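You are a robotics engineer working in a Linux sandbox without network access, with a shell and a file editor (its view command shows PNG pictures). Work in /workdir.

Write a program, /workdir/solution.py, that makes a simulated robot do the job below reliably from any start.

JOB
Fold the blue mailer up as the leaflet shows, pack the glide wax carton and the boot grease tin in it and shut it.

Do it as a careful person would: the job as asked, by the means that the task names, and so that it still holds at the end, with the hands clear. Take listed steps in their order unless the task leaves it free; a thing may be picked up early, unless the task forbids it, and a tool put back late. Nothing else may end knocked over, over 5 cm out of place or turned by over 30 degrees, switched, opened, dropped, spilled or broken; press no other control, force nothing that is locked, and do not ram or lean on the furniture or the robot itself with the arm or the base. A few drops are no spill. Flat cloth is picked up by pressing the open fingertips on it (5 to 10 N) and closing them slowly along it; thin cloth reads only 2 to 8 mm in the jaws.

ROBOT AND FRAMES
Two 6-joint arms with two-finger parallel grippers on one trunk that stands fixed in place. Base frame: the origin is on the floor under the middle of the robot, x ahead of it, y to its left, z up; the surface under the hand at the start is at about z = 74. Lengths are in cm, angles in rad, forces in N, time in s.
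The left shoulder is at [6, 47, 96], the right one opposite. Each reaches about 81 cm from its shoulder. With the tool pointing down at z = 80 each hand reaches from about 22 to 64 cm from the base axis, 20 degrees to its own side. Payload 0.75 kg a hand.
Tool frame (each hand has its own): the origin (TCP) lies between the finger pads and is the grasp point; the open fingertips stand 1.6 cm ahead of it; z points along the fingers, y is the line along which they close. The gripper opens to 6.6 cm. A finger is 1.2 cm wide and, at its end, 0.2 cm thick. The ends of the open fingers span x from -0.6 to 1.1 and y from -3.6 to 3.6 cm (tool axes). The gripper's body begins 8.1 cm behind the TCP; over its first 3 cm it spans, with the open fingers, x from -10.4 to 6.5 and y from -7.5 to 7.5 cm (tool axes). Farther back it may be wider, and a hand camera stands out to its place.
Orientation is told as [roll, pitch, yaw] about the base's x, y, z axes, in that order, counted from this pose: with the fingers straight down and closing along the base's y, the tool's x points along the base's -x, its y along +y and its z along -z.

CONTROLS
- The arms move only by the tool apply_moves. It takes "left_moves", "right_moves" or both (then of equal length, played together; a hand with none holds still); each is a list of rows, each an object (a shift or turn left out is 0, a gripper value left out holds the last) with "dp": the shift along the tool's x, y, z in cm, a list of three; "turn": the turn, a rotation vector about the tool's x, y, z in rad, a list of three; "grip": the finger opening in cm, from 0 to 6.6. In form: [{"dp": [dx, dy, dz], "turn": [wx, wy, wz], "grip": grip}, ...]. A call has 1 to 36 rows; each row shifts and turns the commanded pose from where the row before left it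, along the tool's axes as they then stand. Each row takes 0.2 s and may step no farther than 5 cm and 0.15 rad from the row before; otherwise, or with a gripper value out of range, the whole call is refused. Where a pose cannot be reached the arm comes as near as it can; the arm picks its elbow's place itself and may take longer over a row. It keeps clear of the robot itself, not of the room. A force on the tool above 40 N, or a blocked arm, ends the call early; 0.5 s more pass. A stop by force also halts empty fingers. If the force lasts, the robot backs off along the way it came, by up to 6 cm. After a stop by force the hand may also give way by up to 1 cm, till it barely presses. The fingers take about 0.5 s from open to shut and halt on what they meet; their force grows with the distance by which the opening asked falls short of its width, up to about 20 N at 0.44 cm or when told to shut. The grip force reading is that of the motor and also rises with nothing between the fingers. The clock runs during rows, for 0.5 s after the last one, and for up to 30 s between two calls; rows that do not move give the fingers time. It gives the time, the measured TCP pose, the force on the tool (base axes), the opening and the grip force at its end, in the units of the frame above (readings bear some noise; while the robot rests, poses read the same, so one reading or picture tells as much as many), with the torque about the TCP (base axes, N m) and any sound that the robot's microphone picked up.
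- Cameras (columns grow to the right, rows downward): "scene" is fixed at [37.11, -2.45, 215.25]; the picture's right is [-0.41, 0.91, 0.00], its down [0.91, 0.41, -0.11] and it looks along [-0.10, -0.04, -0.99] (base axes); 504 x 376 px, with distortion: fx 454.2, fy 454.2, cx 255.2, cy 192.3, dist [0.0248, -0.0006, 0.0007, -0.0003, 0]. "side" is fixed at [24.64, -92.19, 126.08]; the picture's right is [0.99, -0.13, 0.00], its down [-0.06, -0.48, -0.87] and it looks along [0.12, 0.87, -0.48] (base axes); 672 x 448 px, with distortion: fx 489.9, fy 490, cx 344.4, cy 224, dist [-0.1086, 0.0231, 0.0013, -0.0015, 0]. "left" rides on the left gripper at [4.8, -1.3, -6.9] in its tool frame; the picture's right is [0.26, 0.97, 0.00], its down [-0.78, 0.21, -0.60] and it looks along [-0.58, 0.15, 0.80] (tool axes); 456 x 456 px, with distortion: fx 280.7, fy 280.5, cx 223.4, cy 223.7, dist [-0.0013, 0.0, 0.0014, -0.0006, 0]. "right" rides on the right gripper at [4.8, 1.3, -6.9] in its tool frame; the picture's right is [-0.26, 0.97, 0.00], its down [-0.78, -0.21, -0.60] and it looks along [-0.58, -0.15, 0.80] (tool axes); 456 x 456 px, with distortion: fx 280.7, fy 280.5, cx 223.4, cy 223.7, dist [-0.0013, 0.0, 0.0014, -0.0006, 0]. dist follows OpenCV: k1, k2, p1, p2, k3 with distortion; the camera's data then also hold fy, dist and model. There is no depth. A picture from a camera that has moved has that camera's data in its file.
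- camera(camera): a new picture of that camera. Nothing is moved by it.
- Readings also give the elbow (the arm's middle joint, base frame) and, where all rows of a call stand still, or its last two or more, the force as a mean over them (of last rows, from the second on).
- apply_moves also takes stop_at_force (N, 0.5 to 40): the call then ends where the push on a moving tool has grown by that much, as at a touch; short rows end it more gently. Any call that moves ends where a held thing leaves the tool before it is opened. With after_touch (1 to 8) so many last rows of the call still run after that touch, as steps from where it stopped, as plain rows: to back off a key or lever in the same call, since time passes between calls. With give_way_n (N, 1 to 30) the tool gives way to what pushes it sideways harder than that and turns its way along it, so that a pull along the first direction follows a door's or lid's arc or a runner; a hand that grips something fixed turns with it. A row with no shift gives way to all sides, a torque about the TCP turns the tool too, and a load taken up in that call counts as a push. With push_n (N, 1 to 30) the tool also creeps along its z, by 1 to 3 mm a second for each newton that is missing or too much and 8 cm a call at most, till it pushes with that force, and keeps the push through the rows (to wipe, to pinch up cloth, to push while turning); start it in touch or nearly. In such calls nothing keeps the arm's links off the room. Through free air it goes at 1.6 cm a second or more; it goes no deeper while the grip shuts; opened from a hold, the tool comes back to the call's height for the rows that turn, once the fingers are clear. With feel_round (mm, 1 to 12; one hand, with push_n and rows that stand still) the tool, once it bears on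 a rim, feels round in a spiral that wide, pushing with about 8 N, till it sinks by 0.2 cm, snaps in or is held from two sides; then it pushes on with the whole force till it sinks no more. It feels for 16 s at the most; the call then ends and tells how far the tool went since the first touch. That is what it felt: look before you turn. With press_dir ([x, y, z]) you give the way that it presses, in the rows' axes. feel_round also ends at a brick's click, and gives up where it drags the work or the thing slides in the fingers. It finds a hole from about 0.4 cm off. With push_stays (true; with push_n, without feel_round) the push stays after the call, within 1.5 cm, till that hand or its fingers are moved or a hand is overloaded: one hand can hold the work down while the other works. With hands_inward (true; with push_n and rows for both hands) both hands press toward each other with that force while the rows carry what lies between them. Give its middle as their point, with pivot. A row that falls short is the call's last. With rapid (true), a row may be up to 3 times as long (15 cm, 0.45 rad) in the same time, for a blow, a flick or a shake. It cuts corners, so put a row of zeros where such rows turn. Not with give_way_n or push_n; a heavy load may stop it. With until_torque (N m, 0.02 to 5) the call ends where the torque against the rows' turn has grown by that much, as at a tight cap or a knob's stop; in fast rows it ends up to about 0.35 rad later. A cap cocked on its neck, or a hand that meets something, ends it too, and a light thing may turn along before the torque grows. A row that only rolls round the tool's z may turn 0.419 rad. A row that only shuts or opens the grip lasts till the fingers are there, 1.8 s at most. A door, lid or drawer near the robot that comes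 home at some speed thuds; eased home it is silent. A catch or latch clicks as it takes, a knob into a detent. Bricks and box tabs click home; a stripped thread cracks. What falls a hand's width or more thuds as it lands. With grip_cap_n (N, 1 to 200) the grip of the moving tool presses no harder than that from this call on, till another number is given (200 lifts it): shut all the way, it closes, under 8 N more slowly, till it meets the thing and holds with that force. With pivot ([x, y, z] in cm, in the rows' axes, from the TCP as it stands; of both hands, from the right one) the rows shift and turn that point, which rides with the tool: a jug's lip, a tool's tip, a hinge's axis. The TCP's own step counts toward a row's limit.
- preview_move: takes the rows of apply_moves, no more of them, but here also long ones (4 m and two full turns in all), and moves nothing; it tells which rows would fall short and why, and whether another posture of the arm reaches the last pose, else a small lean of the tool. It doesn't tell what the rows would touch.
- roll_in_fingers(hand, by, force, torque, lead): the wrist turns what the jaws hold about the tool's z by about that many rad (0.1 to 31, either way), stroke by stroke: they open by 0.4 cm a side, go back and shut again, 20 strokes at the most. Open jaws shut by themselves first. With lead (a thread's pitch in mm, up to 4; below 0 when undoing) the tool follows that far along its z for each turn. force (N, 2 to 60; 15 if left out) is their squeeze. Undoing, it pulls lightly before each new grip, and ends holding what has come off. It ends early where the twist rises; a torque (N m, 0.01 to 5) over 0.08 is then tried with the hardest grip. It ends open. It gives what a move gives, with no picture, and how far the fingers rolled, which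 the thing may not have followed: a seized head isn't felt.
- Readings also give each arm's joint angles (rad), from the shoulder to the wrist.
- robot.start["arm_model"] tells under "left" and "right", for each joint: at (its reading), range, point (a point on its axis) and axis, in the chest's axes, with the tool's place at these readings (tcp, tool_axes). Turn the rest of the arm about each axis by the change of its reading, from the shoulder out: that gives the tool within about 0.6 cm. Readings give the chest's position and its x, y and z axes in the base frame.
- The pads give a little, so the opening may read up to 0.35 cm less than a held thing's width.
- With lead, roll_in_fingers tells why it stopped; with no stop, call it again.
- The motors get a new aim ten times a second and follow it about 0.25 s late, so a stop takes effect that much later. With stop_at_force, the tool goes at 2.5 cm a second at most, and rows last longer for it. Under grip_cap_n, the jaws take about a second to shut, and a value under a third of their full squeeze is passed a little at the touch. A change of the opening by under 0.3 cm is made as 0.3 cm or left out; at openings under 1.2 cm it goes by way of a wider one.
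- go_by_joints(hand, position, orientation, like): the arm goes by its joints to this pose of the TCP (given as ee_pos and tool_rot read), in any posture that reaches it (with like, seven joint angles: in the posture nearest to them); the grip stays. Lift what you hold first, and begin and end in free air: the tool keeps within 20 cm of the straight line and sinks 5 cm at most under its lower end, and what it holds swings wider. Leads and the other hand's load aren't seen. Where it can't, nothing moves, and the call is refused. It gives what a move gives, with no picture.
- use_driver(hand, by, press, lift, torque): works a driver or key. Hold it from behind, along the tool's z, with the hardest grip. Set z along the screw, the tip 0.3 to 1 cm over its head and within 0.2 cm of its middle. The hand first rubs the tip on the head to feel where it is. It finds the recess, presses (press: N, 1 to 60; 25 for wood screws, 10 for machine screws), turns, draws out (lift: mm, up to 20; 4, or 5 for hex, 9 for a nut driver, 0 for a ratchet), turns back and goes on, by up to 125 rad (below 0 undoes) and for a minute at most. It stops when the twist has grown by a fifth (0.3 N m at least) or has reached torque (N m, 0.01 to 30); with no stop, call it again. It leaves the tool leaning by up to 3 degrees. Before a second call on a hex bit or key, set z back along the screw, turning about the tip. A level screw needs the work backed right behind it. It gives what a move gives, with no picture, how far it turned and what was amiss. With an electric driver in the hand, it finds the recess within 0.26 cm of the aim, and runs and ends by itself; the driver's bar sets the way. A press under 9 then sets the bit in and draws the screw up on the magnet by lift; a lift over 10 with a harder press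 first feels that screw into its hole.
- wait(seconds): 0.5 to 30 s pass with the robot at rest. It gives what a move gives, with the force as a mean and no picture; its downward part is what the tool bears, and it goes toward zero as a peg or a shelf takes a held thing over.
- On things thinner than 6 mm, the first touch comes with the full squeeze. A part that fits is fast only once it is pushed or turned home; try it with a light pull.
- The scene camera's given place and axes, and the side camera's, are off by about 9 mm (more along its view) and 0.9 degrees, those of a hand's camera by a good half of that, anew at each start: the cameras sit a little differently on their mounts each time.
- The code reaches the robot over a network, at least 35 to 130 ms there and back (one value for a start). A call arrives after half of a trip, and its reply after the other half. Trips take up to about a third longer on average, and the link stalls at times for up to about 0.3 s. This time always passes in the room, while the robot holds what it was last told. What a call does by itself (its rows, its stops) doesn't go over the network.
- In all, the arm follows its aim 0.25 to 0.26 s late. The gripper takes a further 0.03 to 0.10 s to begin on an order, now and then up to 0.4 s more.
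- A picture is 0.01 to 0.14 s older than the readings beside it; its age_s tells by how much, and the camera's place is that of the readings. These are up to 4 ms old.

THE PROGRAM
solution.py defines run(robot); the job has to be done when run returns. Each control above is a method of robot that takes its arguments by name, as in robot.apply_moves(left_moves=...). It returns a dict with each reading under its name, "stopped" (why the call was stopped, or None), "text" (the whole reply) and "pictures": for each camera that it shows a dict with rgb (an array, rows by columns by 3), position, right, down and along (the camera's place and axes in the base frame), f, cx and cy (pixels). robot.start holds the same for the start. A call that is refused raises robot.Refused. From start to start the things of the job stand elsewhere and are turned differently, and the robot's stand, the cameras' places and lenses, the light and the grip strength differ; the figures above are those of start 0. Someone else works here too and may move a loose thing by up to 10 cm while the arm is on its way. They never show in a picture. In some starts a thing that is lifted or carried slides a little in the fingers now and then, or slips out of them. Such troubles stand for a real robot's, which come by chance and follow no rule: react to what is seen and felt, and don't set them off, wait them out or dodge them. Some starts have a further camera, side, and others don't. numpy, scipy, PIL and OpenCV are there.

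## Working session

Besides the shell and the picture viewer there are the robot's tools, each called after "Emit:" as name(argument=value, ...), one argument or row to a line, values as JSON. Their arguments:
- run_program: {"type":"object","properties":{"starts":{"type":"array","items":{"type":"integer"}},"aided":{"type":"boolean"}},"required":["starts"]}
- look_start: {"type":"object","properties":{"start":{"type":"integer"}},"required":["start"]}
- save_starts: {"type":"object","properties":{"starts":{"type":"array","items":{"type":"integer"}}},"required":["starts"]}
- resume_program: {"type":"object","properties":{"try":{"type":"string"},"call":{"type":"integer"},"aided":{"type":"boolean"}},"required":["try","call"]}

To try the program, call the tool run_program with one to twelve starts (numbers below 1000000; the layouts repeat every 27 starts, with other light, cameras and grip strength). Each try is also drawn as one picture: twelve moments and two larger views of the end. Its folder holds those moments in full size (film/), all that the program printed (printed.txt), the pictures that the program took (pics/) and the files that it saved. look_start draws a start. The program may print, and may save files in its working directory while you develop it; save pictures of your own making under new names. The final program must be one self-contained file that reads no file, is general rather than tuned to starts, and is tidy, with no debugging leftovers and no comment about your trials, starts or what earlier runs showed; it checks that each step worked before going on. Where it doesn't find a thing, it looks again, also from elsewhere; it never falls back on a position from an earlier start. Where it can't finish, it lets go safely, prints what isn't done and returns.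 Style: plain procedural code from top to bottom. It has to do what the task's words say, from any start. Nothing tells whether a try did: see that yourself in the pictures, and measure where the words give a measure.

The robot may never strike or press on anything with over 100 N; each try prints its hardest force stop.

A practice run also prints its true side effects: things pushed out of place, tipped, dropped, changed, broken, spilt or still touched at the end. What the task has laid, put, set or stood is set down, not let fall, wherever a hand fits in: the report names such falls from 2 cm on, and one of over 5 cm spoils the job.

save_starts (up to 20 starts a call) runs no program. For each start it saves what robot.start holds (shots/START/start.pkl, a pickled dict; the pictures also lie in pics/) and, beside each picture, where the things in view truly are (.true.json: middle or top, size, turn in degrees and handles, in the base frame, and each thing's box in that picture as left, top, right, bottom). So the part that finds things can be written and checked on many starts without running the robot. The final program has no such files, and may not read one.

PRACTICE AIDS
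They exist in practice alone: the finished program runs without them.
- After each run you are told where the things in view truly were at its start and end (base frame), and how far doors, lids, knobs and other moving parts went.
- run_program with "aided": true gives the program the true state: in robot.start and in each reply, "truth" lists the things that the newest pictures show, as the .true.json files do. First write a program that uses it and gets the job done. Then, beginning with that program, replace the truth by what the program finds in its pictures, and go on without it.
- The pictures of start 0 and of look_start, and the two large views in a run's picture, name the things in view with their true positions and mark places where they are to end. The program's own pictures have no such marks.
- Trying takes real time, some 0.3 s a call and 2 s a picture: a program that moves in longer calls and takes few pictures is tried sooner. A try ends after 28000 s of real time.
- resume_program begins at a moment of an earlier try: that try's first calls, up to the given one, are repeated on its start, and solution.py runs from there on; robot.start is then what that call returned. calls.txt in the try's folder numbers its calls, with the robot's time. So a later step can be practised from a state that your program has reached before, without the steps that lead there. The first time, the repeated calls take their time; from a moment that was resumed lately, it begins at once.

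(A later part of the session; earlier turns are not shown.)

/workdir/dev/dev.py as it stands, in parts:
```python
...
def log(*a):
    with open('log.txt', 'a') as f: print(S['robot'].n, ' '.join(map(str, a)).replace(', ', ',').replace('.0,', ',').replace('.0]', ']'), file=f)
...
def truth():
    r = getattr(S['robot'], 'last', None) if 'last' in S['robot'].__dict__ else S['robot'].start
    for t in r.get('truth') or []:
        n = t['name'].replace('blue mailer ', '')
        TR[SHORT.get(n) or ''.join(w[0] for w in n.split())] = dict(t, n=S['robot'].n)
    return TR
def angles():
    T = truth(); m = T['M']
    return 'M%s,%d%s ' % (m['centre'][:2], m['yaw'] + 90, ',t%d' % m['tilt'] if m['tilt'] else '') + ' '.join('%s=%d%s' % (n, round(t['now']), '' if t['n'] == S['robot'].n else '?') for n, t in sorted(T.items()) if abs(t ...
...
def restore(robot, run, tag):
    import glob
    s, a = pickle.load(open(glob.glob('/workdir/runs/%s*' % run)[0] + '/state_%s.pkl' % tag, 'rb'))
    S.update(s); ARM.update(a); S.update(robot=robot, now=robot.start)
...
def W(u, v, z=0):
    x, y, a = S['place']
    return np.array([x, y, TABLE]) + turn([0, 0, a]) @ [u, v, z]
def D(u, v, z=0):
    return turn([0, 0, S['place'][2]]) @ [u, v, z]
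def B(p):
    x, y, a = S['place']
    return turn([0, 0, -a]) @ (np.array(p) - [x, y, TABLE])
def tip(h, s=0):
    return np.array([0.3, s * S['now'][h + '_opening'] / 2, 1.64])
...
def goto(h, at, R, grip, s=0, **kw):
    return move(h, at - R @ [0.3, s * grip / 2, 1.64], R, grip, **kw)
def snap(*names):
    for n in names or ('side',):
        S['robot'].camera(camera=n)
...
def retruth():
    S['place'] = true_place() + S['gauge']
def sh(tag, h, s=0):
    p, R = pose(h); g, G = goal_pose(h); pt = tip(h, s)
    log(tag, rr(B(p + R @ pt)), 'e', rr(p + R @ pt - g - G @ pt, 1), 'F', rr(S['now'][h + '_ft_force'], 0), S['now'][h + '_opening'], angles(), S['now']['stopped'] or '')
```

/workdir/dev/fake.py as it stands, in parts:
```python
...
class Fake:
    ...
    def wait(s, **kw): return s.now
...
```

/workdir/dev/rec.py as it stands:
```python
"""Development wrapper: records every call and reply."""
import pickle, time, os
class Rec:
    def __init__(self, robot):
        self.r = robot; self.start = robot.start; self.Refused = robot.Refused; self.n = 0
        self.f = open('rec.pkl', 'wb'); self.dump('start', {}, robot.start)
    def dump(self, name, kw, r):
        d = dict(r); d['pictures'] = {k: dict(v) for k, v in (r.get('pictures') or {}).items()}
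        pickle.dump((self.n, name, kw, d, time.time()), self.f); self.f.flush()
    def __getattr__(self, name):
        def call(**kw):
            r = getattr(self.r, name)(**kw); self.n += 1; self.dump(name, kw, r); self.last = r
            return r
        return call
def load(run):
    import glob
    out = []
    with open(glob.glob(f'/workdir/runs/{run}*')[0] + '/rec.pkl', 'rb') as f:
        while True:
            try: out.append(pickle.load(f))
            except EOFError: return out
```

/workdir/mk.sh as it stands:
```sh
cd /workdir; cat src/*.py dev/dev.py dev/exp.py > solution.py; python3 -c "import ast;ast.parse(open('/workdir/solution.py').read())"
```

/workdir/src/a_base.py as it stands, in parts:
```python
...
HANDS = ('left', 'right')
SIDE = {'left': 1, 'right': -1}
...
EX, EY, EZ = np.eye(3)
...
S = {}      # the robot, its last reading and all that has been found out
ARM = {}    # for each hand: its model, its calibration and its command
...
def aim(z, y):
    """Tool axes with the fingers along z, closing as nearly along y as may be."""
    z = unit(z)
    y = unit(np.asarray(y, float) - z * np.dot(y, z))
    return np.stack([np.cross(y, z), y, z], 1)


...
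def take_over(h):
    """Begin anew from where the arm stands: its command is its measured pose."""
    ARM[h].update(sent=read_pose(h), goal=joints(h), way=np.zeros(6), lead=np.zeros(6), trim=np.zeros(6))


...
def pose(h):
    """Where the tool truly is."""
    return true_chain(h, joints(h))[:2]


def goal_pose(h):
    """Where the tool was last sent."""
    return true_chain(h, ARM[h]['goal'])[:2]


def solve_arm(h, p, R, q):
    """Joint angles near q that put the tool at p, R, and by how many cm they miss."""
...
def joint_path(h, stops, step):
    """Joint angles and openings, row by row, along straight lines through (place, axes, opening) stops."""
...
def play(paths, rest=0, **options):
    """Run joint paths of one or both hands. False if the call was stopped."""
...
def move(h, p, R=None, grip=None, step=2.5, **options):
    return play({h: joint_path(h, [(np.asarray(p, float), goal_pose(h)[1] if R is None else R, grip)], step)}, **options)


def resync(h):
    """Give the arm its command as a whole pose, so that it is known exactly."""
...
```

Emit:
resume_program(
  try="runs/013_start13",
  call=49,
  aided=true,
)

```text
start 13: the program ran to its end; ended at 77 s after 18 calls; force stops 0; side effects: coach mailer is still touched; picture: runs/014_start13/film.png
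truly, at the start (base frame, cm): blue mailer middle [36.8, 0.3, 74.1], turned -91.0 degrees; glide wax carton middle [48.6, 25.7, 74.9], turned -35.0 degrees; blue mailer inside top [37.2, 0.2, 74.3], turned -91.0 degrees; boot grease tin middle [44.0, -35.3, 74.9], turned -97.0 degrees; blue mailer right wall top middle [36.5, -15.7, 74.1], turned to 0.0 degrees (shut 90.0, open 0.0); blue mailer right outer wall middle [36.6, -12.2, 74.1], turned to -0.0 degrees (shut 90.0, open 0.0); blue mailer right inner wall middle [36.5, -19.2, 74.1], turned to 0.0 degrees (shut 90.0, open 0.0); blue mailer right back ear middle [45.3, -11.4, 74.1], turned to 0.0 degrees (shut 90.0, open 0.0); blue mailer right front ear middle [27.9, -11.1, 74.1], turned to -0.0 degrees (shut 90.0, open 0.0); blue mailer left outer wall middle [37.0, 12.7, 74.1], turned to -0.0 degrees (shut 90.0, open 0.0); blue mailer left front ear middle [28.3, 11.9, 74.1], turned to -0.0 degrees (shut 90.0, open 0.0); blue mailer right lid wing middle [54.1, -10.6, 74.1], turned to 0.0 degrees (shut 90.0, open 0.0); blue mailer left wall top middle [37.1, 16.2, 74.1], turned to 0.0 degrees (shut 90.0, open 0.0); blue mailer back wall middle [45.6, 0.1, 74.1], turned to -0.0 degrees (shut 90.0, open 0.0); blue mailer left inner wall middle [37.2, 19.7, 74.1], turned to 0.0 degrees (shut 90.0, open 0.0); blue mailer front wall middle [28.0, 0.4, 74.1], turned to 0.0 degrees (shut 90.0, open 0.0)
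truly, at the end (base frame, cm): blue mailer middle [37.3, 0.3, 74.1], turned -91.0 degrees; glide wax carton middle [48.6, 25.7, 74.9], turned -35.0 degrees; blue mailer inside top [37.7, 0.2, 74.3], turned -91.0 degrees; boot grease tin middle [44.0, -35.3, 74.9], turned -97.0 degrees; blue mailer left outer wall middle [37.6, 12.8, 74.2], turned to 0.0 degrees (shut 90.0, open 0.0); blue mailer left front ear middle [28.9, 12.0, 74.2], turned to 0.0 degrees (shut 90.0, open 0.0); blue mailer right front ear middle [28.3, -11.0, 74.2], turned to -0.0 degrees (shut 90.0, open 0.0); blue mailer front wall middle [28.5, 0.5, 74.2], turned to 0.0 degrees (shut 90.0, open 0.0); blue mailer left wall top middle [37.7, 16.2, 74.2], turned to 0.0 degrees (shut 90.0, open 0.0); blue mailer right outer wall middle [36.9, -12.2, 74.2], turned to 0.0 degrees (shut 90.0, open 0.0); blue mailer right wall top middle [36.9, -15.7, 74.2], turned to -0.0 degrees (shut 90.0, open 0.0); blue mailer left inner wall middle [37.7, 19.7, 74.2], turned to -0.0 degrees (shut 90.0, open 0.0); blue mailer left back ear middle [46.2, 11.5, 74.2], turned to 0.0 degrees (shut 90.0, open 0.0); blue mailer back wall middle [46.1, 0.0, 74.2], turned to -0.0 degrees (shut 90.0, open 0.0); blue mailer right inner wall middle [36.8, -19.1, 74.2], turned to -0.0 degrees (shut 90.0, open 0.0); blue mailer right back ear middle [45.6, -11.5, 74.2], turned to 0.0 degrees (shut 90.0, open 0.0)
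truly, parts that move: blue mailer right wall top turns from 90 (shut) to 0 (open) degrees: 0 at the start, 0 to 0 on the way, -0 at the end; blue mailer right outer wall turns from 90 (shut) to 0 (open) degrees: -0 at the start, -0 to -0 on the way, 0 at the end; blue mailer right inner wall turns from 90 (shut) to 0 (open) degrees: 0 at the start, 0 to 0 on the way, -0 at the end; blue mailer right back ear turns from 90 (shut) to 0 (open) degrees: 0 at the start, 0 to 0 on the way, 0 at the end; blue mailer right front ear turns from 90 (shut) to 0 (open) degrees: -0 at the start, -0 to 7.7 on the way, -0 at the end; blue mailer left outer wall turns from 90 (shut) to 0 (open) degrees: -0 at the start, -0 to -0 on the way, 0 at the end; blue mailer left front ear turns from 90 (shut) to 0 (open) degrees: -0 at the start, -0 to -0 on the way, 0 at the end; blue mailer right lid wing turns from 90 (shut) to 0 (open) degrees: 0 at the start, 0 to 0 on the way, 0 at the end
```

```bash
cd /workdir; cat runs/014*/log.txt
```

```text
1 g [-8.39,-14.88,0.21] e [-0.1,-0.1,0.3] F [-4,-8,14] 6.03 M[37,0],-1  
2 g [-8.32,-14.57,0.2] e [-0,-0.1,0.1] F [-4,-8,11] 5.42 M[37,0],-1  
3 g [-8.34,-14.51,0.18] e [-0,-0.3,-0] F [-4,-9,11] 4.88 M[37,0],-1  
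4 g [-8.26,-14.41,0.21] e [0,-0.5,-0.1] F [-2,-8,11] 4.25 M[37.1,0.1],-1  
5 g [-8.21,-14.25,0.24] e [0.1,-0.6,-0.2] F [-1,-8,8] 3.62 M[37.2,0.2],-1  
6 z 0.1 [-8.25,-14.32,0.21] e [0,-0.7,-0.3] F [1,-2,-4] 3.6 M[37.2,0.2],-1  
7 z 0.2 [-8.19,-14.28,0.33] e [0.1,-0.6,-0.3] F [3,-2,-8] 3.62 M[37.2,0.2],-1 rfe=1 
8 z 0.3 [-8.21,-14.26,0.47] e [0.1,-0.6,-0.3] F [3,-2,-8] 3.62 M[37.2,0.2],-1 rfe=2 
9 z 0.5 [-8.17,-14.24,0.72] e [0.1,-0.6,-0.2] F [2,-1,-9] 3.62 M[37.2,0.2],-1 rfe=5 
10 z 0.8 [-8.22,-14.3,0.94] e [0.1,-0.7,-0.3] F [0,-2,-8] 3.6 M[37.2,0.2],-1 rfe=8 
11 z 1.2 [-8.07,-13.62,1.79] e [0.2,-0.2,0.1] F [1,1,-7] 3.55 M[37.2,0.3],-1  
12 z 1.8 [-8.13,-13.11,2.48] e [0.2,0.2,0.2] F [-0,-0,-8] 3.55 M[37.2,0.3],-1  
13 z 2.5 [-8.31,-12.78,3.05] e [-0,0.2,0.1] F [1,1,-7] 3.55 M[37.2,0.3],-1  
14 z 3.3 [-8.15,-12.24,4] e [0.2,0.2,0.2] F [1,0,-8] 3.55 M[37.3,0.3],-1  
15 z 4.0 [-8.12,-11.56,4.62] e [0.2,0.2,0.2] F [-0,1,-7] 3.55 M[37.3,0.3],-1  
16 z 4.6 [-8.21,-10.66,5.27] e [0.1,0.2,0.2] F [-0,-0,-5] 3.55 M[37.3,0.3],-1  
18 open [-8.14,-11.98,4.69] e [0.2,0.2,0.2] F [0,1,-5] 6.55 M[37.3,0.3],-1  
```

```bash
cd /workdir; cat > dev/exp.py <<'E'
def trial(h, u, edge, L, lean, squeeze, ff, amax=60):
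    s = SIDE[h]; retruth()
    R = aim(D(0.3 * (u > 0), -s * np.tan(np.radians(lean)), -1), D(0, 1, 0))
    goto(h, W(u, s * (edge + 0.8), 7), R, 6.6, s); goto(h, W(u, s * (edge + 0.8), 1.0), R, 6.6, s, step=1)
    for i in range(6):
        lag = pose(h)[0][2] - goal_pose(h)[0][2]
        if i and lag > 0.15 and (pose(h)[0] + pose(h)[1] @ tip(h, s))[2] < 74.4: break
        move(h, goal_pose(h)[0] - EZ * (0.6 if i == 0 else 0.25), step=0.5)
    sh('TRIAL %s %s %s' % (lean, squeeze, ff), h, s)
    retruth(); gap = s * B(pose(h)[0] + pose(h)[1] @ tip(h, s))[1] - edge
    c = np.radians(lean); d = min(2.0, (gap + squeeze) / np.cos(c))
    p0 = goal_pose(h)[0] + D(0, -s * (gap + squeeze - d * np.cos(c)), -d * np.sin(c))
    play({h: [(q, 6.6 - 2 * d * (i + 1) / 4) for i in range(4) for q in [solve_arm(h, goal_pose(h)[0] + (p0 - goal_pose(h)[0]) * (i + 1) / 4, R, ARM[h]['goal'])[0]]]}, rest=1); sh('in', h, s)
    rub = ARM[h]['rub'].copy()
    if not ff: ARM[h]['trim'] += ARM[h]['way'] * rub; ARM[h]['rub'] = rub * 0
    a0 = 0
    for a in (12, 25, 40, amax):
        stops = [(p0 + D(0, -s * L * (1 - np.cos(r)), L * np.sin(r) + (0 if ff else 0.8)), R, None) for r in np.radians(np.linspace(a0, a, 4)[1:])]
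        play({h: joint_path(h, stops, 0.4)}); sh(' a%d' % a, h, s); a0 = a
    ARM[h]['rub'] = rub; ARM[h]['trim'][:] = 0
    move(h, goal_pose(h)[0] + D(0, s * 2, 3), grip=6.6); sh('off', h, s)
def hold(h, u, v):
    s = SIDE[h]; retruth()
    Rl = aim(D(0.3 * (u > 0), -s * 0.6, -1), D(0, 1, 0))
    move(h, goal_pose(h)[0] + [0, 0, 5])
    goto(h, W(u, v, 8), Rl, 0); goto(h, W(u, v, 1.0), Rl, 0, step=1); move(h, goal_pose(h)[0] - EZ * 1.2, step=0.5); sh('hold', h)
def run(robot):
    robot = Rec(robot); restore(robot, '013', 'edge'); h = 'right'
    move(h, goal_pose(h)[0] + [0, 0, 6])
    trial(h, -8.3, 14.2, 5.2, 45, 0.6, True)
    trial(h, -2.5, 22.45, 6.15, 25, 0.6, False)
    hold('left', 4, 5); snap('right')
    trial(h, 8.3, 14.2, 5.2, 45, 0.6, False)
    snap('side')
E
sh mk.sh; python3 dev/fake.py 013 15 2>&1 | tail -1
```

```text
dry run ok
```

Emit:
resume_program(
  try="runs/013_start13",
  call=49,
  aided=true,
)

```text
start 13: the program ran to its end; ended at 110 s after 38 calls; force stops 0; side effects: coach mailer is still touched; picture: runs/015_start13/film.png
truly, at the start (base frame, cm): blue mailer middle [36.8, 0.3, 74.1], turned -91.0 degrees; glide wax carton middle [48.6, 25.7, 74.9], turned -35.0 degrees; blue mailer inside top [37.2, 0.2, 74.3], turned -91.0 degrees; boot grease tin middle [44.0, -35.3, 74.9], turned -97.0 degrees; blue mailer right wall top middle [36.5, -15.7, 74.1], turned to 0.0 degrees (shut 90.0, open 0.0); blue mailer right outer wall middle [36.6, -12.2, 74.1], turned to -0.0 degrees (shut 90.0, open 0.0); blue mailer right inner wall middle [36.5, -19.2, 74.1], turned to 0.0 degrees (shut 90.0, open 0.0); blue mailer right back ear middle [45.3, -11.4, 74.1], turned to 0.0 degrees (shut 90.0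, open 0.0); blue mailer right front ear middle [27.9, -11.1, 74.1], turned to -0.0 degrees (shut 90.0, open 0.0); blue mailer left outer wall middle [37.0, 12.7, 74.1], turned to -0.0 degrees (shut 90.0, open 0.0); blue mailer left front ear middle [28.3, 11.9, 74.1], turned to -0.0 degrees (shut 90.0, open 0.0); blue mailer right lid wing middle [54.1, -10.6, 74.1], turned to 0.0 degrees (shut 90.0, open 0.0); blue mailer left wall top middle [37.1, 16.2, 74.1], turned to 0.0 degrees (shut 90.0, open 0.0); blue mailer back wall middle [45.6, 0.1, 74.1], turned to -0.0 degrees (shut 90.0, open 0.0); blue mailer left inner wall middle [37.2, 19.7, 74.1], turned to 0.0 degrees (shut 90.0, open 0.0); blue mailer front wall middle [28.0, 0.4, 74.1], turned to 0.0 degrees (shut 90.0, open 0.0)
truly, at the end (base frame, cm): blue mailer middle [37.6, 0.3, 74.1], turned -90.0 degrees; glide wax carton middle [48.6, 25.7, 74.9], turned -35.0 degrees; blue mailer inside top [38.0, 0.3, 74.3], turned -90.0 degrees; boot grease tin middle [44.0, -35.3, 74.9], turned -97.0 degrees; blue mailer back wall middle [46.5, 0.3, 74.1], turned to -0.0 degrees (shut 90.0, open 0.0); blue mailer left back ear middle [46.3, 11.8, 74.2], turned to 0.0 degrees (shut 90.0, open 0.0); blue mailer left outer wall middle [37.6, 12.8, 74.2], turned to 0.0 degrees (shut 90.0, open 0.0); blue mailer right back ear middle [46.3, -11.2, 74.2], turned to 0.0 degrees (shut 90.0, open 0.0); blue mailer left wall top middle [37.6, 16.3, 74.2], turned to -0.0 degrees (shut 90.0, open 0.0); blue mailer right outer wall middle [37.6, -12.2, 74.1], turned to -0.0 degrees (shut 90.0, open 0.0); blue mailer right wall top middle [37.6, -15.7, 74.2], turned to 3.0 degrees (shut 90.0, open 0.0); blue mailer right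 inner wall middle [37.6, -19.0, 74.8], turned to 8.2 degrees (shut 90.0, open 0.0); blue mailer front wall middle [28.9, 0.3, 74.2], turned to 0.0 degrees (shut 90.0, open 0.0); blue mailer left front ear middle [29.0, 11.8, 74.2], turned to 0.0 degrees (shut 90.0, open 0.0); blue mailer left inner wall middle [37.6, 19.7, 74.2], turned to -0.0 degrees (shut 90.0, open 0.0); blue mailer right lid wing middle [55.1, -10.2, 74.2], turned to 0.0 degrees (shut 90.0, open 0.0)
truly, parts that move: blue mailer right wall top turns from 90 (shut) to 0 (open) degrees: 0 at the start, 0 to 18 on the way, 3 at the end; blue mailer right outer wall turns from 90 (shut) to 0 (open) degrees: -0 at the start, -0 to 3.5 on the way, -0 at the end; blue mailer right inner wall turns from 90 (shut) to 0 (open) degrees: 0 at the start, 0 to 28.6 on the way, 8.2 at the end; blue mailer right back ear turns from 90 (shut) to 0 (open) degrees: 0 at the start, 0 to 0 on the way, 0 at the end; blue mailer right front ear turns from 90 (shut) to 0 (open) degrees: -0 at the start, -0 to -0 on the way, 0 at the end; blue mailer left outer wall turns from 90 (shut) to 0 (open) degrees: -0 at the start, -0 to -0 on the way, 0 at the end; blue mailer left front ear turns from 90 (shut) to 0 (open) degrees: -0 at the start, -0 to -0 on the way, 0 at the end; blue mailer right lid wing turns from 90 (shut) to 0 (open) degrees: 0 at the start, 0 to 0 on the way, 0 at the end
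```

```bash
cd /workdir; cat runs/015*/log.txt
```

```text
5 TRIAL 45 0.6 True [-7.96,-14.82,0.29] e [0.3,0.2,0.1] F [-5,-4,8] 6.6 M[37,-0.1],-1  
6 in [-7.88,-13.53,0.55] e [0.5,0.2,0.4] F [-5,-8,12] 3.5 M[37,-0.1],-1  
7  a12 [-8.2,-13.6,1.28] e [0.1,0.1,0.1] F [5,4,-10] 3.52 M[37,-0.1],-1  
8  a25 [-8.1,-13.26,2.56] e [0.2,0,0.2] F [-0,-1,-8] 3.52 M[37,-0.1],-1  
9  a40 [-8.13,-12.42,3.77] e [0.2,0.1,0.3] F [0,0,-8] 3.52 M[37,-0.1],-1  
10  a60 [-8.06,-10.95,4.95] e [0.3,0.2,0.3] F [0,1,-8] 3.52 M[37,-0.1],-1  
11 off [-8.35,-14.19,6.76] e [-0,0.1,0.2] F [6,6,-7] 6.6 M[37,-0.1],-1  
16 TRIAL 25 0.6 False [-2.72,-23.33,0.19] e [-0.2,-0.1,0.3] F [-8,-9,21] 6.6 M[37,-0.1],-1  
17 in [-2.1,-22.41,0.2] e [0.4,-0.6,0.3] F [-8,-11,16] 3.35 M[37.2,0.2],0  
18  a12 [-2.41,-22.41,0.96] e [0.1,-0.8,-1] F [0,-3,-8] 3.35 M[37.2,0.2],-1 row=2 rwt=1 
19  a25 [-2.4,-22.26,2.12] e [0.1,-1,-1.2] F [0,-5,-8] 3.38 M[37.2,0.2],-1 riw=4 row=4 rwt=5 
20  a40 [-2.19,-21.59,3.51] e [0.3,-1.2,-1.1] F [0,-6,-4] 3.4 M[37.2,0.3],0 riw=13 row=2 rwt=13 
21  a60 [-1.99,-20.04,5.15] e [0.5,-1.3,-0.9] F [-2,-8,-1] 3.38 M[37.3,0.6],0 riw=29 rwt=18 
22 off [-2.58,-22.29,8.27] e [-0.1,-0.1,-0.1] F [7,4,-6] 6.58 M[37.3,0.6],0 riw=8 rwt=3 
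26 hold [4.18,4.62,0.53] e [0.2,-0.4,0.7] F [-6,7,12] 0.0 M[37.5,0.4],0 riw=8 rwt=3 
31 TRIAL 45 0.6 False [8.53,-14.75,0.39] e [0.2,0.2,0.2] F [-8,-5,8] 6.55 M[37.6,0.4],0 riw=8 rwt=3 
32 in [8.4,-13.7,0.53] e [0.5,0.1,0.5] F [-6,-5,10] 3.33 M[37.6,0.4],0 riw=8 rwt=3 
33  a12 [8.1,-13.74,0.87] e [0.2,-0,-1.1] F [7,3,-10] 3.35 M[37.6,0.3],0 riw=8 rwt=3 
34  a25 [7.82,-13.46,1.92] e [-0.1,-0.1,-1.1] F [4,3,-7] 3.35 M[37.6,0.3],0 riw=8 rwt=3 
35  a40 [7.61,-12.85,2.8] e [-0.3,-0.2,-1.4] F [2,1,-7] 3.35 M[37.6,0.3],0 riw=8 rwt=3 
36  a60 [7.58,-11.49,3.82] e [-0.3,-0.3,-1.5] F [1,0,-7] 3.35 M[37.6,0.3],0 riw=8 rwt=3 
37 off [7.86,-14.47,6.92] e [-0.3,-0.1,-0.4] F [8,6,-8] 6.55 M[37.6,0.3],0 riw=8 rwt=3 
```

```bash
cd /workdir; python3 - <<'E'
s=open('dev/exp.py').read()
s=s[:s.index('def run')]+'''
def ear_to(h, u, a0, a1):
    s = SIDE[h]; retruth(); R = aim(D(0, -s * 0.8, -1), D(0, 1, 0))
    at = lambda a, r=3.8: W(u, s * (9 + r * np.cos(np.radians(a))), 0.3 + r * np.sin(np.radians(a)))
    goto(h, W(u, s * 16, 8), R, 0); goto(h, W(u, s * 15.5, 1.0), R, 0)
    stops = [(at(a) - R @ [0.3, 0, 1.64], R, None) for a in np.arange(12, a1 + 1, 6)]
    play({h: joint_path(h, stops, 1)}); sh('ear %d' % a1, h)
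    play({h: joint_path(h, stops[::-1][:12] + [(W(u, s * 15, 8), R, None)], 1)}); sh('rest', h)
def run(robot):
    robot = Rec(robot); restore(robot, '013', 'edge'); h = 'right'
    move(h, goal_pose(h)[0] + [0, 0, 6])
    hold('left', -2, 7)
    trial(h, -8.3, 14.2, 5.2, 25, 0.6, False)
    for a in (90, 120, 150, 174): ear_to(h, -8.3, 0, a)
    wait(10); snap('side', 'right')
'''
open('dev/exp.py','w').write(s)
E
sh mk.sh; python3 dev/fake.py 013 15 2>&1 | tail -1
```

```text
dry run ok
```

Emit:
resume_program(
  try="runs/013_start13",
  call=49,
  aided=true,
)

```text
start 13: the program ran to its end; ended at 136 s after 35 calls; force stops 0; side effects: coach mailer is still touched; picture: runs/016_start13/film.png
truly, at the start (base frame, cm): blue mailer middle [36.8, 0.3, 74.1], turned -91.0 degrees; glide wax carton middle [48.6, 25.7, 74.9], turned -35.0 degrees; blue mailer inside top [37.2, 0.2, 74.3], turned -91.0 degrees; boot grease tin middle [44.0, -35.3, 74.9], turned -97.0 degrees; blue mailer right wall top middle [36.5, -15.7, 74.1], turned to 0.0 degrees (shut 90.0, open 0.0); blue mailer right outer wall middle [36.6, -12.2, 74.1], turned to -0.0 degrees (shut 90.0, open 0.0); blue mailer right inner wall middle [36.5, -19.2, 74.1], turned to 0.0 degrees (shut 90.0, open 0.0); blue mailer right back ear middle [45.3, -11.4, 74.1], turned to 0.0 degrees (shut 90.0, open 0.0); blue mailer right front ear middle [27.9, -11.1, 74.1], turned to -0.0 degrees (shut 90.0, open 0.0); blue mailer left outer wall middle [37.0, 12.7, 74.1], turned to -0.0 degrees (shut 90.0, open 0.0); blue mailer left front ear middle [28.3, 11.9, 74.1], turned to -0.0 degrees (shut 90.0, open 0.0); blue mailer right lid wing middle [54.1, -10.6, 74.1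], turned to 0.0 degrees (shut 90.0, open 0.0); blue mailer left wall top middle [37.1, 16.2, 74.1], turned to 0.0 degrees (shut 90.0, open 0.0); blue mailer back wall middle [45.6, 0.1, 74.1], turned to -0.0 degrees (shut 90.0, open 0.0); blue mailer left inner wall middle [37.2, 19.7, 74.1], turned to 0.0 degrees (shut 90.0, open 0.0); blue mailer front wall middle [28.0, 0.4, 74.1], turned to 0.0 degrees (shut 90.0, open 0.0)
truly, at the end (base frame, cm): blue mailer middle [37.5, -0.2, 74.1], turned -91.0 degrees; glide wax carton middle [48.6, 25.7, 74.9], turned -35.0 degrees; blue mailer inside top [37.9, -0.2, 74.3], turned -91.0 degrees; boot grease tin middle [44.0, -35.3, 74.9], turned -97.0 degrees; blue mailer left outer wall middle [37.9, 12.3, 74.1], turned to 0.0 degrees (shut 90.0, open 0.0); blue mailer left front ear middle [29.2, 11.5, 74.2], turned to 0.0 degrees (shut 90.0, open 0.0); blue mailer right front ear middle [28.6, -11.5, 74.2], turned to 0.1 degrees (shut 90.0, open 0.0); blue mailer left wall top middle [38.0, 15.8, 74.2], turned to 0.0 degrees (shut 90.0, open 0.0); blue mailer front wall middle [28.8, 0.0, 74.1], turned to 0.0 degrees (shut 90.0, open 0.0); blue mailer left back ear middle [46.5, 11.1, 74.2], turned to 0.0 degrees (shut 90.0, open 0.0); blue mailer right wall top middle [37.1, -16.2, 74.2], turned to -0.0 degrees (shut 90.0, open 0.0); blue mailer right outer wall middle [37.2, -12.7, 74.2], turned to 0.0 degrees (shut 90.0, open 0.0); blue mailer left inner wall middle [38.0, 19.2, 74.2], turned to -0.0 degrees (shut 90.0, open 0.0); blue mailer right inner wall middle [37.1, -19.6, 74.2], turned to -0.0 degrees (shut 90.0, open 0.0); blue mailer back wall middle [46.4, -0.4, 74.1], turned to -0.0 degrees (shut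 90.0, open 0.0); blue mailer right back ear middle [45.9, -11.9, 74.2], turned to 0.0 degrees (shut 90.0, open 0.0)
truly, parts that move: blue mailer right wall top turns from 90 (shut) to 0 (open) degrees: 0 at the start, 0 to 0 on the way, -0 at the end; blue mailer right outer wall turns from 90 (shut) to 0 (open) degrees: -0 at the start, -0 to -0 on the way, 0 at the end; blue mailer right inner wall turns from 90 (shut) to 0 (open) degrees: 0 at the start, 0 to 0 on the way, -0 at the end; blue mailer right back ear turns from 90 (shut) to 0 (open) degrees: 0 at the start, 0 to 0 on the way, 0 at the end; blue mailer right front ear turns from 90 (shut) to 0 (open) degrees: -0 at the start, -0 to 0.1 on the way, 0.1 at the end; blue mailer left outer wall turns from 90 (shut) to 0 (open) degrees: -0 at the start, -0 to -0 on the way, 0 at the end; blue mailer left front ear turns from 90 (shut) to 0 (open) degrees: -0 at the start, -0 to -0 on the way, 0 at the end; blue mailer right lid wing turns from 90 (shut) to 0 (open) degrees: 0 at the start, 0 to 0 on the way, 0 at the end
```

```bash
cd /workdir; cat runs/016*/log.txt
```

```text
5 hold [-1.66,6.53,0.44] e [0.3,-0.5,0.6] F [-7,8,13] 0.0 M[37.2,-0.3],-1  
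10 TRIAL 25 0.6 False [-8.36,-15.12,0.24] e [-0.1,-0.1,0.3] F [-7,-10,19] 6.6 M[37.2,-0.3],-1  
11 in [-8.08,-13.89,0.19] e [0.2,-0.4,0.3] F [-7,-14,20] 3.3 M[37.5,0],-1  
12  a12 [-8.29,-13.87,0.71] e [0,-0.5,-1.1] F [2,2,-8] 3.25 M[37.5,-0.1],-1  
13  a25 [-8.42,-13.52,1.83] e [-0.1,-0.5,-1.1] F [-1,0,-7] 3.25 M[37.5,-0.1],-1  
14  a40 [-8.44,-12.85,2.97] e [-0.1,-0.6,-1.1] F [0,0,-6] 3.25 M[37.5,-0.1],-1  
15  a60 [-8.31,-11.38,4.23] e [-0,-0.5,-1] F [-0,0,-6] 3.25 M[37.5,-0.1],-1  
16 off [-8.23,-14.43,7.46] e [0.1,-0,-0] F [6,7,-6] 6.55 M[37.5,-0.1],-1  
19 ear 90 [-8.14,-8.81,4.26] e [0.2,0.2,0.2] F [-5,-5,3] 0.0 M[37.5,-0.1],-1  
20 rest [-8.59,-14,6.85] e [0,-0,0.1] F [5,6,-8] 0.0 M[37.5,-0.1],-1  
23 ear 120 [-8.21,-7.08,3.72] e [0.1,0,0.1] F [-3,-5,4] 0.0 M[37.5,-0.1],-1  
24 rest [-8.64,-14.03,6.61] e [-0,-0.1,-0.1] F [5,5,-8] 0.0 M[37.5,-0.1],-1  
27 ear 150 [-8.16,-5.58,2.19] e [0.1,0.1,-0] F [-4,-5,6] 0.0 M[37.5,-0.2],-1  
28 rest [-8.59,-13.96,6.72] e [0,0,-0] F [5,5,-8] 0.0 M[37.5,-0.2],-1  
31 ear 174 [-8.25,-5.16,0.82] e [0.1,0.1,0.1] F [-4,-6,5] 0.0 M[37.5,-0.2],-1  
32 rest [-8.71,-13.83,6.76] e [-0.1,0.1,0] F [5,6,-8] 0.0 M[37.5,-0.2],-1  
33 wait 10 M[37.5,-0.2],-1 
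```

```bash
cd /workdir; python3 - <<'E'
s=open('dev/exp.py').read()
s=s.replace("def trial(h, u, edge, L, lean, squeeze, ff, amax=60):","def trial(h, u, edge, L, lean, squeeze, ff, extra=0.0, cap=None, amax=60):")
s=s.replace("-s * L * (1 - np.cos(r)), L","-s * (L * (1 - np.cos(r)) + extra * min(1, r / 0.1)), L")
s=s.replace("    rub = ARM[h]['rub'].copy()\n","    if cap: play({h: [(ARM[h]['goal'], 0)]}, rest=1, grip_cap_n=cap); sh('cap', h, s)\n    rub = ARM[h]['rub'].copy()\n")
s=s.replace("    trial(h, -8.3, 14.2, 5.2, 25, 0.6, False)\n    for","    trial(h, -8.3, 14.2, 5.2, 25, 0.6, False, 0.9)\n    for")
s=s.replace("    wait(10); snap","    wait(10); hold('left', 4, 7); snap('right'); trial(h, 8.3, 14.2, 5.2, 20, 0.0, False, 0.3, 2); snap")
open('dev/exp.py','w').write(s)
E
sh mk.sh; python3 dev/fake.py 013 15 2>&1 | tail -1
```

```text
dry run ok
```

Emit:
resume_program(
  try="runs/013_start13",
  call=49,
  aided=true,
)

```text
start 13: the program ran to its end; ended at 162 s after 51 calls; force stops 0; side effects: coach mailer is still touched; picture: runs/017_start13/film.png
truly, at the start (base frame, cm): blue mailer middle [36.8, 0.3, 74.1], turned -91.0 degrees; glide wax carton middle [48.6, 25.7, 74.9], turned -35.0 degrees; blue mailer inside top [37.2, 0.2, 74.3], turned -91.0 degrees; boot grease tin middle [44.0, -35.3, 74.9], turned -97.0 degrees; blue mailer right wall top middle [36.5, -15.7, 74.1], turned to 0.0 degrees (shut 90.0, open 0.0); blue mailer right outer wall middle [36.6, -12.2, 74.1], turned to -0.0 degrees (shut 90.0, open 0.0); blue mailer right inner wall middle [36.5, -19.2, 74.1], turned to 0.0 degrees (shut 90.0, open 0.0); blue mailer right back ear middle [45.3, -11.4, 74.1], turned to 0.0 degrees (shut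 90.0, open 0.0); blue mailer right front ear middle [27.9, -11.1, 74.1], turned to -0.0 degrees (shut 90.0, open 0.0); blue mailer left outer wall middle [37.0, 12.7, 74.1], turned to -0.0 degrees (shut 90.0, open 0.0); blue mailer left front ear middle [28.3, 11.9, 74.1], turned to -0.0 degrees (shut 90.0, open 0.0); blue mailer right lid wing middle [54.1, -10.6, 74.1], turned to 0.0 degrees (shut 90.0, open 0.0); blue mailer left wall top middle [37.1, 16.2, 74.1], turned to 0.0 degrees (shut 90.0, open 0.0); blue mailer back wall middle [45.6, 0.1, 74.1], turned to -0.0 degrees (shut 90.0, open 0.0); blue mailer left inner wall middle [37.2, 19.7, 74.1], turned to 0.0 degrees (shut 90.0, open 0.0); blue mailer front wall middle [28.0, 0.4, 74.1], turned to 0.0 degrees (shut 90.0, open 0.0)
truly, at the end (base frame, cm): blue mailer middle [38.0, -0.4, 74.1], turned -92.0 degrees; glide wax carton middle [48.6, 25.7, 74.9], turned -35.0 degrees; blue mailer inside top [38.4, -0.4, 74.3], turned -92.0 degrees; boot grease tin middle [44.0, -35.3, 74.9], turned -97.0 degrees; blue mailer left back ear middle [47.0, 10.9, 74.2], turned to 0.0 degrees (shut 90.0, open 0.0); blue mailer left outer wall middle [38.4, 12.1, 74.2], turned to 0.0 degrees (shut 90.0, open 0.0); blue mailer back wall middle [46.8, -0.6, 74.1], turned to -0.0 degrees (shut 90.0, open 0.0); blue mailer left wall top middle [38.5, 15.6, 74.2], turned to 0.0 degrees (shut 90.0, open 0.0); blue mailer right back ear middle [46.4, -12.1, 74.5], turned to 7.1 degrees (shut 90.0, open 0.0); blue mailer right outer wall middle [37.7, -12.9, 74.2], turned to 0.0 degrees (shut 90.0, open 0.0); blue mailer left inner wall middle [38.6, 19.0, 74.2], turned to -0.0 degrees (shut 90.0, open 0.0); blue mailer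 right wall top middle [37.6, -16.4, 74.2], turned to 0.0 degrees (shut 90.0, open 0.0); blue mailer left front ear middle [29.7, 11.4, 74.2], turned to 0.0 degrees (shut 90.0, open 0.0); blue mailer left lid wing middle [55.8, 9.6, 74.2], turned to 0.0 degrees (shut 90.0, open 0.0); blue mailer right inner wall middle [37.5, -19.8, 74.2], turned to -0.0 degrees (shut 90.0, open 0.0); blue mailer right lid wing middle [55.2, -11.4, 74.2], turned to 0.0 degrees (shut 90.0, open 0.0)
truly, parts that move: blue mailer right wall top turns from 90 (shut) to 0 (open) degrees: 0 at the start, 0 to 0 on the way, 0 at the end; blue mailer right outer wall turns from 90 (shut) to 0 (open) degrees: -0 at the start, -0 to -0 on the way, 0 at the end; blue mailer right inner wall turns from 90 (shut) to 0 (open) degrees: 0 at the start, 0 to 0 on the way, -0 at the end; blue mailer right back ear turns from 90 (shut) to 0 (open) degrees: 0 at the start, 0 to 26.6 on the way, 7.1 at the end; blue mailer right front ear turns from 90 (shut) to 0 (open) degrees: -0 at the start, -0 to 4.1 on the way, 0 at the end; blue mailer left outer wall turns from 90 (shut) to 0 (open) degrees: -0 at the start, -0 to -0 on the way, 0 at the end; blue mailer left front ear turns from 90 (shut) to 0 (open) degrees: -0 at the start, -0 to -0 on the way, 0 at the end; blue mailer right lid wing turns from 90 (shut) to 0 (open) degrees: 0 at the start, 0 to 0 on the way, 0 at the end
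```

```bash
cd /workdir; cat runs/017*/log.txt
```

```text
5 hold [-1.66,6.53,0.44] e [0.3,-0.5,0.6] F [-7,7,13] 0.0 M[37.2,-0.3],-1  
10 TRIAL 25 0.6 False [-8.21,-15.23,0.22] e [0.1,-0.2,0.3] F [-6,-11,19] 6.6 M[37.2,-0.3],-1  
11 in [-7.95,-13.79,0.21] e [0.3,-0.4,0.3] F [-8,-14,20] 3.08 M[37.4,0],-2  
12  a12 [-8.15,-13.63,0.36] e [0.1,-1.2,-1.4] F [0,-5,-7] 3.1 M[37.4,0.1],-3 rfe=1 
13  a25 [-8.19,-13.3,1.41] e [0.1,-1.3,-1.5] F [-0,-1,-8] 3.05 M[37.4,0.1],-3 rfe=4 
14  a40 [-8.5,-11.77,2.95] e [-0.2,-0.5,-1.1] F [0,0,-6] 3.02 M[37.4,0.1],-3  
15  a60 [-8.33,-10.35,4.18] e [-0,-0.5,-1] F [-0,-0,-6] 3.02 M[37.4,0.1],-3  
16 off [-8.26,-13.51,7.44] e [0,-0,0] F [6,6,-6] 6.6 M[37.4,0.1],-3  
19 ear 90 [-8.13,-8.86,4.27] e [0.2,0.1,0.2] F [-4,-5,4] 0.0 M[37.4,0.1],-3  
20 rest [-8.63,-13.95,6.77] e [-0,0,0.1] F [5,6,-8] 0.0 M[37.5,0.1],-3  
23 ear 120 [-8.06,-7.1,3.69] e [0.2,-0,0.1] F [-3,-5,4] 0.0 M[37.5,0],-3  
24 rest [-8.61,-14.01,6.57] e [-0,-0,-0.1] F [5,5,-7] 0.0 M[37.5,0],-3  
27 ear 150 [-8.03,-5.5,2.2] e [0.3,0.2,0] F [-4,-5,6] 0.0 M[37.5,0],-3  
28 rest [-8.57,-13.87,6.72] e [0,0.1,0] F [5,5,-8] 0.0 M[37.5,0],-3  
31 ear 174 [-8.03,-5.07,0.68] e [0.3,0.1,-0] F [-2,-4,6] 0.0 M[37.5,0],-3  
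32 rest [-8.66,-13.8,6.69] e [-0,0.2,-0] F [4,6,-7] 0.0 M[37.5,0],-3  
33 wait 10 M[37.5,0],-3 
37 hold [4.57,6.67,0.63] e [0.5,-0.4,0.8] F [-6,8,13] 0.0 M[37.7,-0.2],-3  
42 TRIAL 20 0.0 False [8.14,-15.18,0.32] e [-0.2,-0.2,0.2] F [-8,-6,13] 6.6 M[37.7,-0.3],-3  
43 in [8.2,-14.42,0.25] e [-0.1,-0.4,0.1] F [-10,-9,14] 4.83 M[37.8,-0.3],-3  
44 cap [8.52,-14.22,0.26] e [0.3,-0.7,-0] F [-4,-5,12] 3.65 M[37.9,-0.3],-3  
45  a12 [8.25,-14.22,0.34] e [0,-1.7,-2] F [3,-2,-7] 2.48 M[37.9,-0.3],-3 rbe=1 
46  a25 [8.35,-14.05,1.36] e [0.1,-1.9,-2.1] F [1,-4,-8] 2.48 M[37.9,-0.4],-2 rbe=12 
47  a40 [8.6,-13.6,2.67] e [0.3,-2.2,-2] F [1,-6,-7] 2.48 M[38,-0.4],-2 rbe=27 
48  a60 [7.74,-9.62,4.45] e [-0.3,-0.7,-1.7] F [-1,-1,-6] 0.0 M[38,-0.4],-2 rbe=7 
49 off [8.04,-13.98,7.83] e [-0.3,-0,-0.3] F [7,8,-6] 6.55 M[38,-0.4],-2 rbe=7 
```

```bash
cd /workdir; python3 - <<'E'
s=open('dev/exp.py').read()
s=s[:s.index('def ear_to')]+'''
def ear_to(h, u, a0, a1, hold=0):
    s = SIDE[h]; retruth(); R = aim(D(0.35, -s * 0.9, -1), D(0, 1, 0)); g = 6.6 if a0 < 15 else 0
    at = lambda a, r=3.8: W(u, s * (9 + r * np.cos(np.radians(a))), 0.15 + r * np.sin(np.radians(a)))
    if a0 < 15:
        goto(h, W(u, s * 15.5, 8), R, g, s); goto(h, W(u, s * 15.5, 1.0), R, g, s); goto(h, W(u, s * 15.5, 0.0), R, g, s, step=0.5); sh('down', h, s)
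        goto(h, W(u, s * 13, 0.05), R, g, s, step=0.5); sh('under', h, s)
    else: goto(h, at(a0 - 15, 6), R, g, s)
    stops = [(at(a) - R @ [0.3, s * g / 2, 1.64], R, None) for a in np.arange(max(a0 - 15, 6), a1 + 1, 5)]
    play({h: joint_path(h, stops, 1)}); sh('ear %d' % a1, h, s)
    if hold: wait(hold)
    play({h: joint_path(h, [(W(u, s * 14, 6.5) - R @ [0.3, s * g / 2, 1.64], R, None)] if a1 < 70 else stops[::-1][:int(a1 * 0.13)] + [(W(u, s * 16, 6) - R @ [0.3, s * g / 2, 1.64], R, None)], 1)}); sh('rest', h, s); wait(2)
    return truth()['rbe']['now']
def run(robot):
    robot = Rec(robot); restore(robot, '013', 'edge'); h = 'right'
    for k in HANDS: take_over(k)
    resync(h); snap('right'); play({h: [(ARM[h]['goal'], 6.6)]}, grip_cap_n=200)
    a = ear_to(h, 8.3, 7, 56)
    for a1, t in ((90, 0), (90, 0), (90, 20), (120, 0), (150, 0), (174, 0), (174, 10)): a = ear_to(h, 8.3, a, a1, t)
    wait(20); snap('side', 'right')
'''
open('dev/exp.py','w').write(s)
E
sh mk.sh; python3 dev/fake.py 017 49 2>&1 | tail -1; tail -3 runs/017*/calls.txt
```

```text
dry run ok
98 162.1 s apply_moves
99 162.2 s camera
100 162.3 s camera
```

Emit:
resume_program(
  try="runs/017_start13",
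  call=98,
  aided=true,
)

```text
start 13: the program ran to its end; ended at 320 s after 43 calls; force stops 0; side effects: coach mailer is still touched; picture: runs/018_start13/film.png
truly, at the start (base frame, cm): blue mailer middle [36.8, 0.3, 74.1], turned -91.0 degrees; glide wax carton middle [48.6, 25.7, 74.9], turned -35.0 degrees; blue mailer inside top [37.2, 0.2, 74.3], turned -91.0 degrees; boot grease tin middle [44.0, -35.3, 74.9], turned -97.0 degrees; blue mailer right wall top middle [36.5, -15.7, 74.1], turned to 0.0 degrees (shut 90.0, open 0.0); blue mailer right outer wall middle [36.6, -12.2, 74.1], turned to -0.0 degrees (shut 90.0, open 0.0); blue mailer right inner wall middle [36.5, -19.2, 74.1], turned to 0.0 degrees (shut 90.0, open 0.0); blue mailer right back ear middle [45.3, -11.4, 74.1], turned to 0.0 degrees (shut 90.0, open 0.0); blue mailer right front ear middle [27.9, -11.1, 74.1], turned to -0.0 degrees (shut 90.0, open 0.0); blue mailer left outer wall middle [37.0, 12.7, 74.1], turned to -0.0 degrees (shut 90.0, open 0.0); blue mailer left front ear middle [28.3, 11.9, 74.1], turned to -0.0 degrees (shut 90.0, open 0.0); blue mailer right lid wing middle [54.1, -10.6, 74.1], turned to 0.0 degrees (shut 90.0, open 0.0); blue mailer left wall top middle [37.1, 16.2, 74.1], turned to 0.0 degrees (shut 90.0, open 0.0); blue mailer back wall middle [45.6, 0.1, 74.1], turned to -0.0 degrees (shut 90.0, open 0.0); blue mailer left inner wall middle [37.2, 19.7, 74.1], turned to 0.0 degrees (shut 90.0, open 0.0); blue mailer front wall middle [28.0, 0.4, 74.1], turned to 0.0 degrees (shut 90.0, open 0.0)
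truly, at the end (base frame, cm): blue mailer middle [38.5, -0.6, 74.1], turned -89.0 degrees; glide wax carton middle [48.6, 25.7, 74.9], turned -35.0 degrees; blue mailer inside top [38.9, -0.6, 74.3], turned -89.0 degrees; boot grease tin middle [44.0, -35.3, 74.9], turned -97.0 degrees; blue mailer left back ear middle [46.9, 11.1, 74.2], turned to 0.0 degrees (shut 90.0, open 0.0); blue mailer left outer wall middle [38.2, 11.9, 74.2], turned to 0.0 degrees (shut 90.0, open 0.0); blue mailer back wall middle [47.3, -0.4, 74.1], turned to 0.0 degrees (shut 90.0, open 0.0); blue mailer left wall top middle [38.2, 15.4, 74.2], turned to -0.0 degrees (shut 90.0, open 0.0); blue mailer right back ear middle [47.4, -8.8, 76.6], turned to 103.6 degrees (shut 90.0, open 0.0); blue mailer right wall top middle [38.9, -16.6, 74.2], turned to 0.0 degrees (shut 90.0, open 0.0); blue mailer right inner wall middle [39.0, -20.0, 74.2], turned to -0.0 degrees (shut 90.0, open 0.0); blue mailer right outer wall middle [38.8, -13.1, 74.2], turned to -0.0 degrees (shut 90.0, open 0.0); blue mailer left inner wall middle [38.1, 18.8, 74.2], turned to -0.0 degrees (shut 90.0, open 0.0); blue mailer left front ear middle [29.6, 10.7, 74.2], turned to 0.0 degrees (shut 90.0, open 0.0); blue mailer left lid wing middle [55.8, 10.3, 74.2], turned to 0.0 degrees (shut 90.0, open 0.0); blue mailer right lid wing middle [56.2, -10.7, 74.2], turned to 0.0 degrees (shut 90.0, open 0.0)
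truly, parts that move: blue mailer right wall top turns from 90 (shut) to 0 (open) degrees: 0 at the start, 0 to 0 on the way, 0 at the end; blue mailer right outer wall turns from 90 (shut) to 0 (open) degrees: -0 at the start, -0 to -0 on the way, -0 at the end; blue mailer right inner wall turns from 90 (shut) to 0 (open) degrees: 0 at the start, 0 to 0 on the way, -0 at the end; blue mailer right back ear turns from 90 (shut) to 0 (open) degrees: 0 at the start, 0 to 172 on the way, 103.6 at the end; blue mailer right front ear turns from 90 (shut) to 0 (open) degrees: -0 at the start, -0 to 4.1 on the way, 0 at the end; blue mailer left outer wall turns from 90 (shut) to 0 (open) degrees: -0 at the start, -0 to -0 on the way, 0 at the end; blue mailer left front ear turns from 90 (shut) to 0 (open) degrees: -0 at the start, -0 to -0 on the way, 0 at the end; blue mailer right lid wing turns from 90 (shut) to 0 (open) degrees: 0 at the start, 0 to 0 on the way, 0 at the end
```

```bash
cd /workdir; cat runs/018*/log.txt
```

```text
6 down [8.65,-15.59,0.37] e [0.4,-0.1,0.4] F [-10,-6,12] 6.55 M[38,-0.4],-2 rbe=7 
7 under [9.58,-14.36,0.32] e [1.2,-1.4,0.3] F [-11,-14,15] 6.55 M[38,-0.4],-2 rbe=7 
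8 ear 56 [8.73,-11.57,2.85] e [0.4,-0.5,-0.5] F [1,-2,-7] 6.58 M[38.1,-0.4],-2 rbe=51 
9 rest [8.41,-14.08,6.2] e [0.1,-0.1,-0.3] F [8,5,-7] 6.55 M[38.1,-0.4],-2 rbe=22 
10 wait 2 M[38.1,-0.4],-2 rbe=22
12 ear 90 [8.72,-9.43,3.89] e [0.4,-0.3,-0.1] F [-6,-7,4] 0.0 M[38.3,-0.5],0 rbe=86 
13 rest [8.1,-16.17,5.76] e [-0.2,-0.2,-0.2] F [8,4,-7] 0.0 M[38.3,-0.5],0 rbe=42 
14 wait 2 M[38.3,-0.5],0 rbe=42
16 ear 90 [8.71,-9.41,3.86] e [0.4,-0.2,-0.1] F [-7,-6,5] 0.0 M[38.3,-0.5],0 rbe=88 
17 rest [8.3,-16.21,5.77] e [-0,-0.2,-0.2] F [8,4,-8] 0.0 M[38.3,-0.5],0 rbe=45 
18 wait 2 M[38.3,-0.5],0 rbe=45
20 ear 90 [8.72,-9.37,3.82] e [0.4,-0.4,-0.1] F [-7,-6,5] 0.0 M[38.3,-0.5],0 rbe=90 
21 wait 20 M[38.3,-0.5],0 rbe=93
22 rest [8.1,-16.22,5.73] e [-0.2,-0.2,-0.3] F [8,4,-8] 0.0 M[38.3,-0.5],0 rbe=54 
23 wait 2 M[38.3,-0.5],0 rbe=54
25 ear 120 [8.71,-7.5,3.43] e [0.4,-0.3,-0] F [-6,-6,4] 0.0 M[38.3,-0.5],0 rbe=121 
26 rest [8.24,-16.04,5.63] e [-0.1,-0,-0.4] F [8,4,-8] 0.0 M[38.3,-0.5],0 rbe=62 
27 wait 2 M[38.3,-0.5],0 rbe=62
29 ear 150 [8.62,-6.05,2.11] e [0.3,-0.2,-0.1] F [-5,-7,7] 0.0 M[38.3,-0.5],0 rbe=153 
30 rest [8.29,-16.03,5.68] e [-0,-0,-0.3] F [9,5,-8] 0.0 M[38.3,-0.5],0 rbe=79 
31 wait 2 M[38.3,-0.5],0 rbe=79
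33 ear 174 [8.82,-5.27,1.06] e [0.5,-0,0.5] F [-8,-9,12] 0.0 M[38.4,-0.5],0 rbe=172 
34 rest [8.1,-16.15,5.57] e [-0.2,-0.1,-0.4] F [9,3,-6] 0.0 M[38.4,-0.5],0 rbe=94 
35 wait 2 M[38.4,-0.5],0 rbe=94
37 ear 174 [8.77,-5.27,1.01] e [0.5,-0,0.4] F [-8,-8,12] 0.0 M[38.5,-0.6],1 rbe=172 
38 wait 10 M[38.5,-0.6],1 rbe=172
39 rest [8.19,-16.24,5.75] e [-0.1,-0.2,-0.2] F [8,4,-8] 0.0 M[38.5,-0.6],1 rbe=104 
40 wait 2 M[38.5,-0.6],1 rbe=104
41 wait 20 M[38.5,-0.6],1 rbe=104
```

```bash
cd /workdir; python3 - <<'E'
s=open('dev/exp.py').read()
s=s.replace("    if hold: wait(hold)\n","    for i in range(hold // 30): S['robot'].wait(seconds=30)\n    if hold: log('held', hold, angles())\n")
s=s.replace("; sh('rest', h, s); wait(2)","; sh('rest', h, s)")
s=s[:s.index('def run')]+'''
def run(robot):
    robot = Rec(robot); restore(robot, '013', 'edge'); h = 'right'
    for k in HANDS: take_over(k)
    resync(h); snap('right')
    a = 45
    for a1, t in ((120, 0), (120, 30), (120, 30), (120, 60), (120, 120), (150, 0), (150, 30)): a = ear_to(h, 8.3, a, a1, t)
    wait(30)
'''
open('dev/exp.py','w').write(s)
E
sh mk.sh; sed -n '115,117p' runs/018*/calls.txt
```

```text
115 197.0 s apply_moves
116 199.6 s wait
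117 200.6 s apply_moves
```

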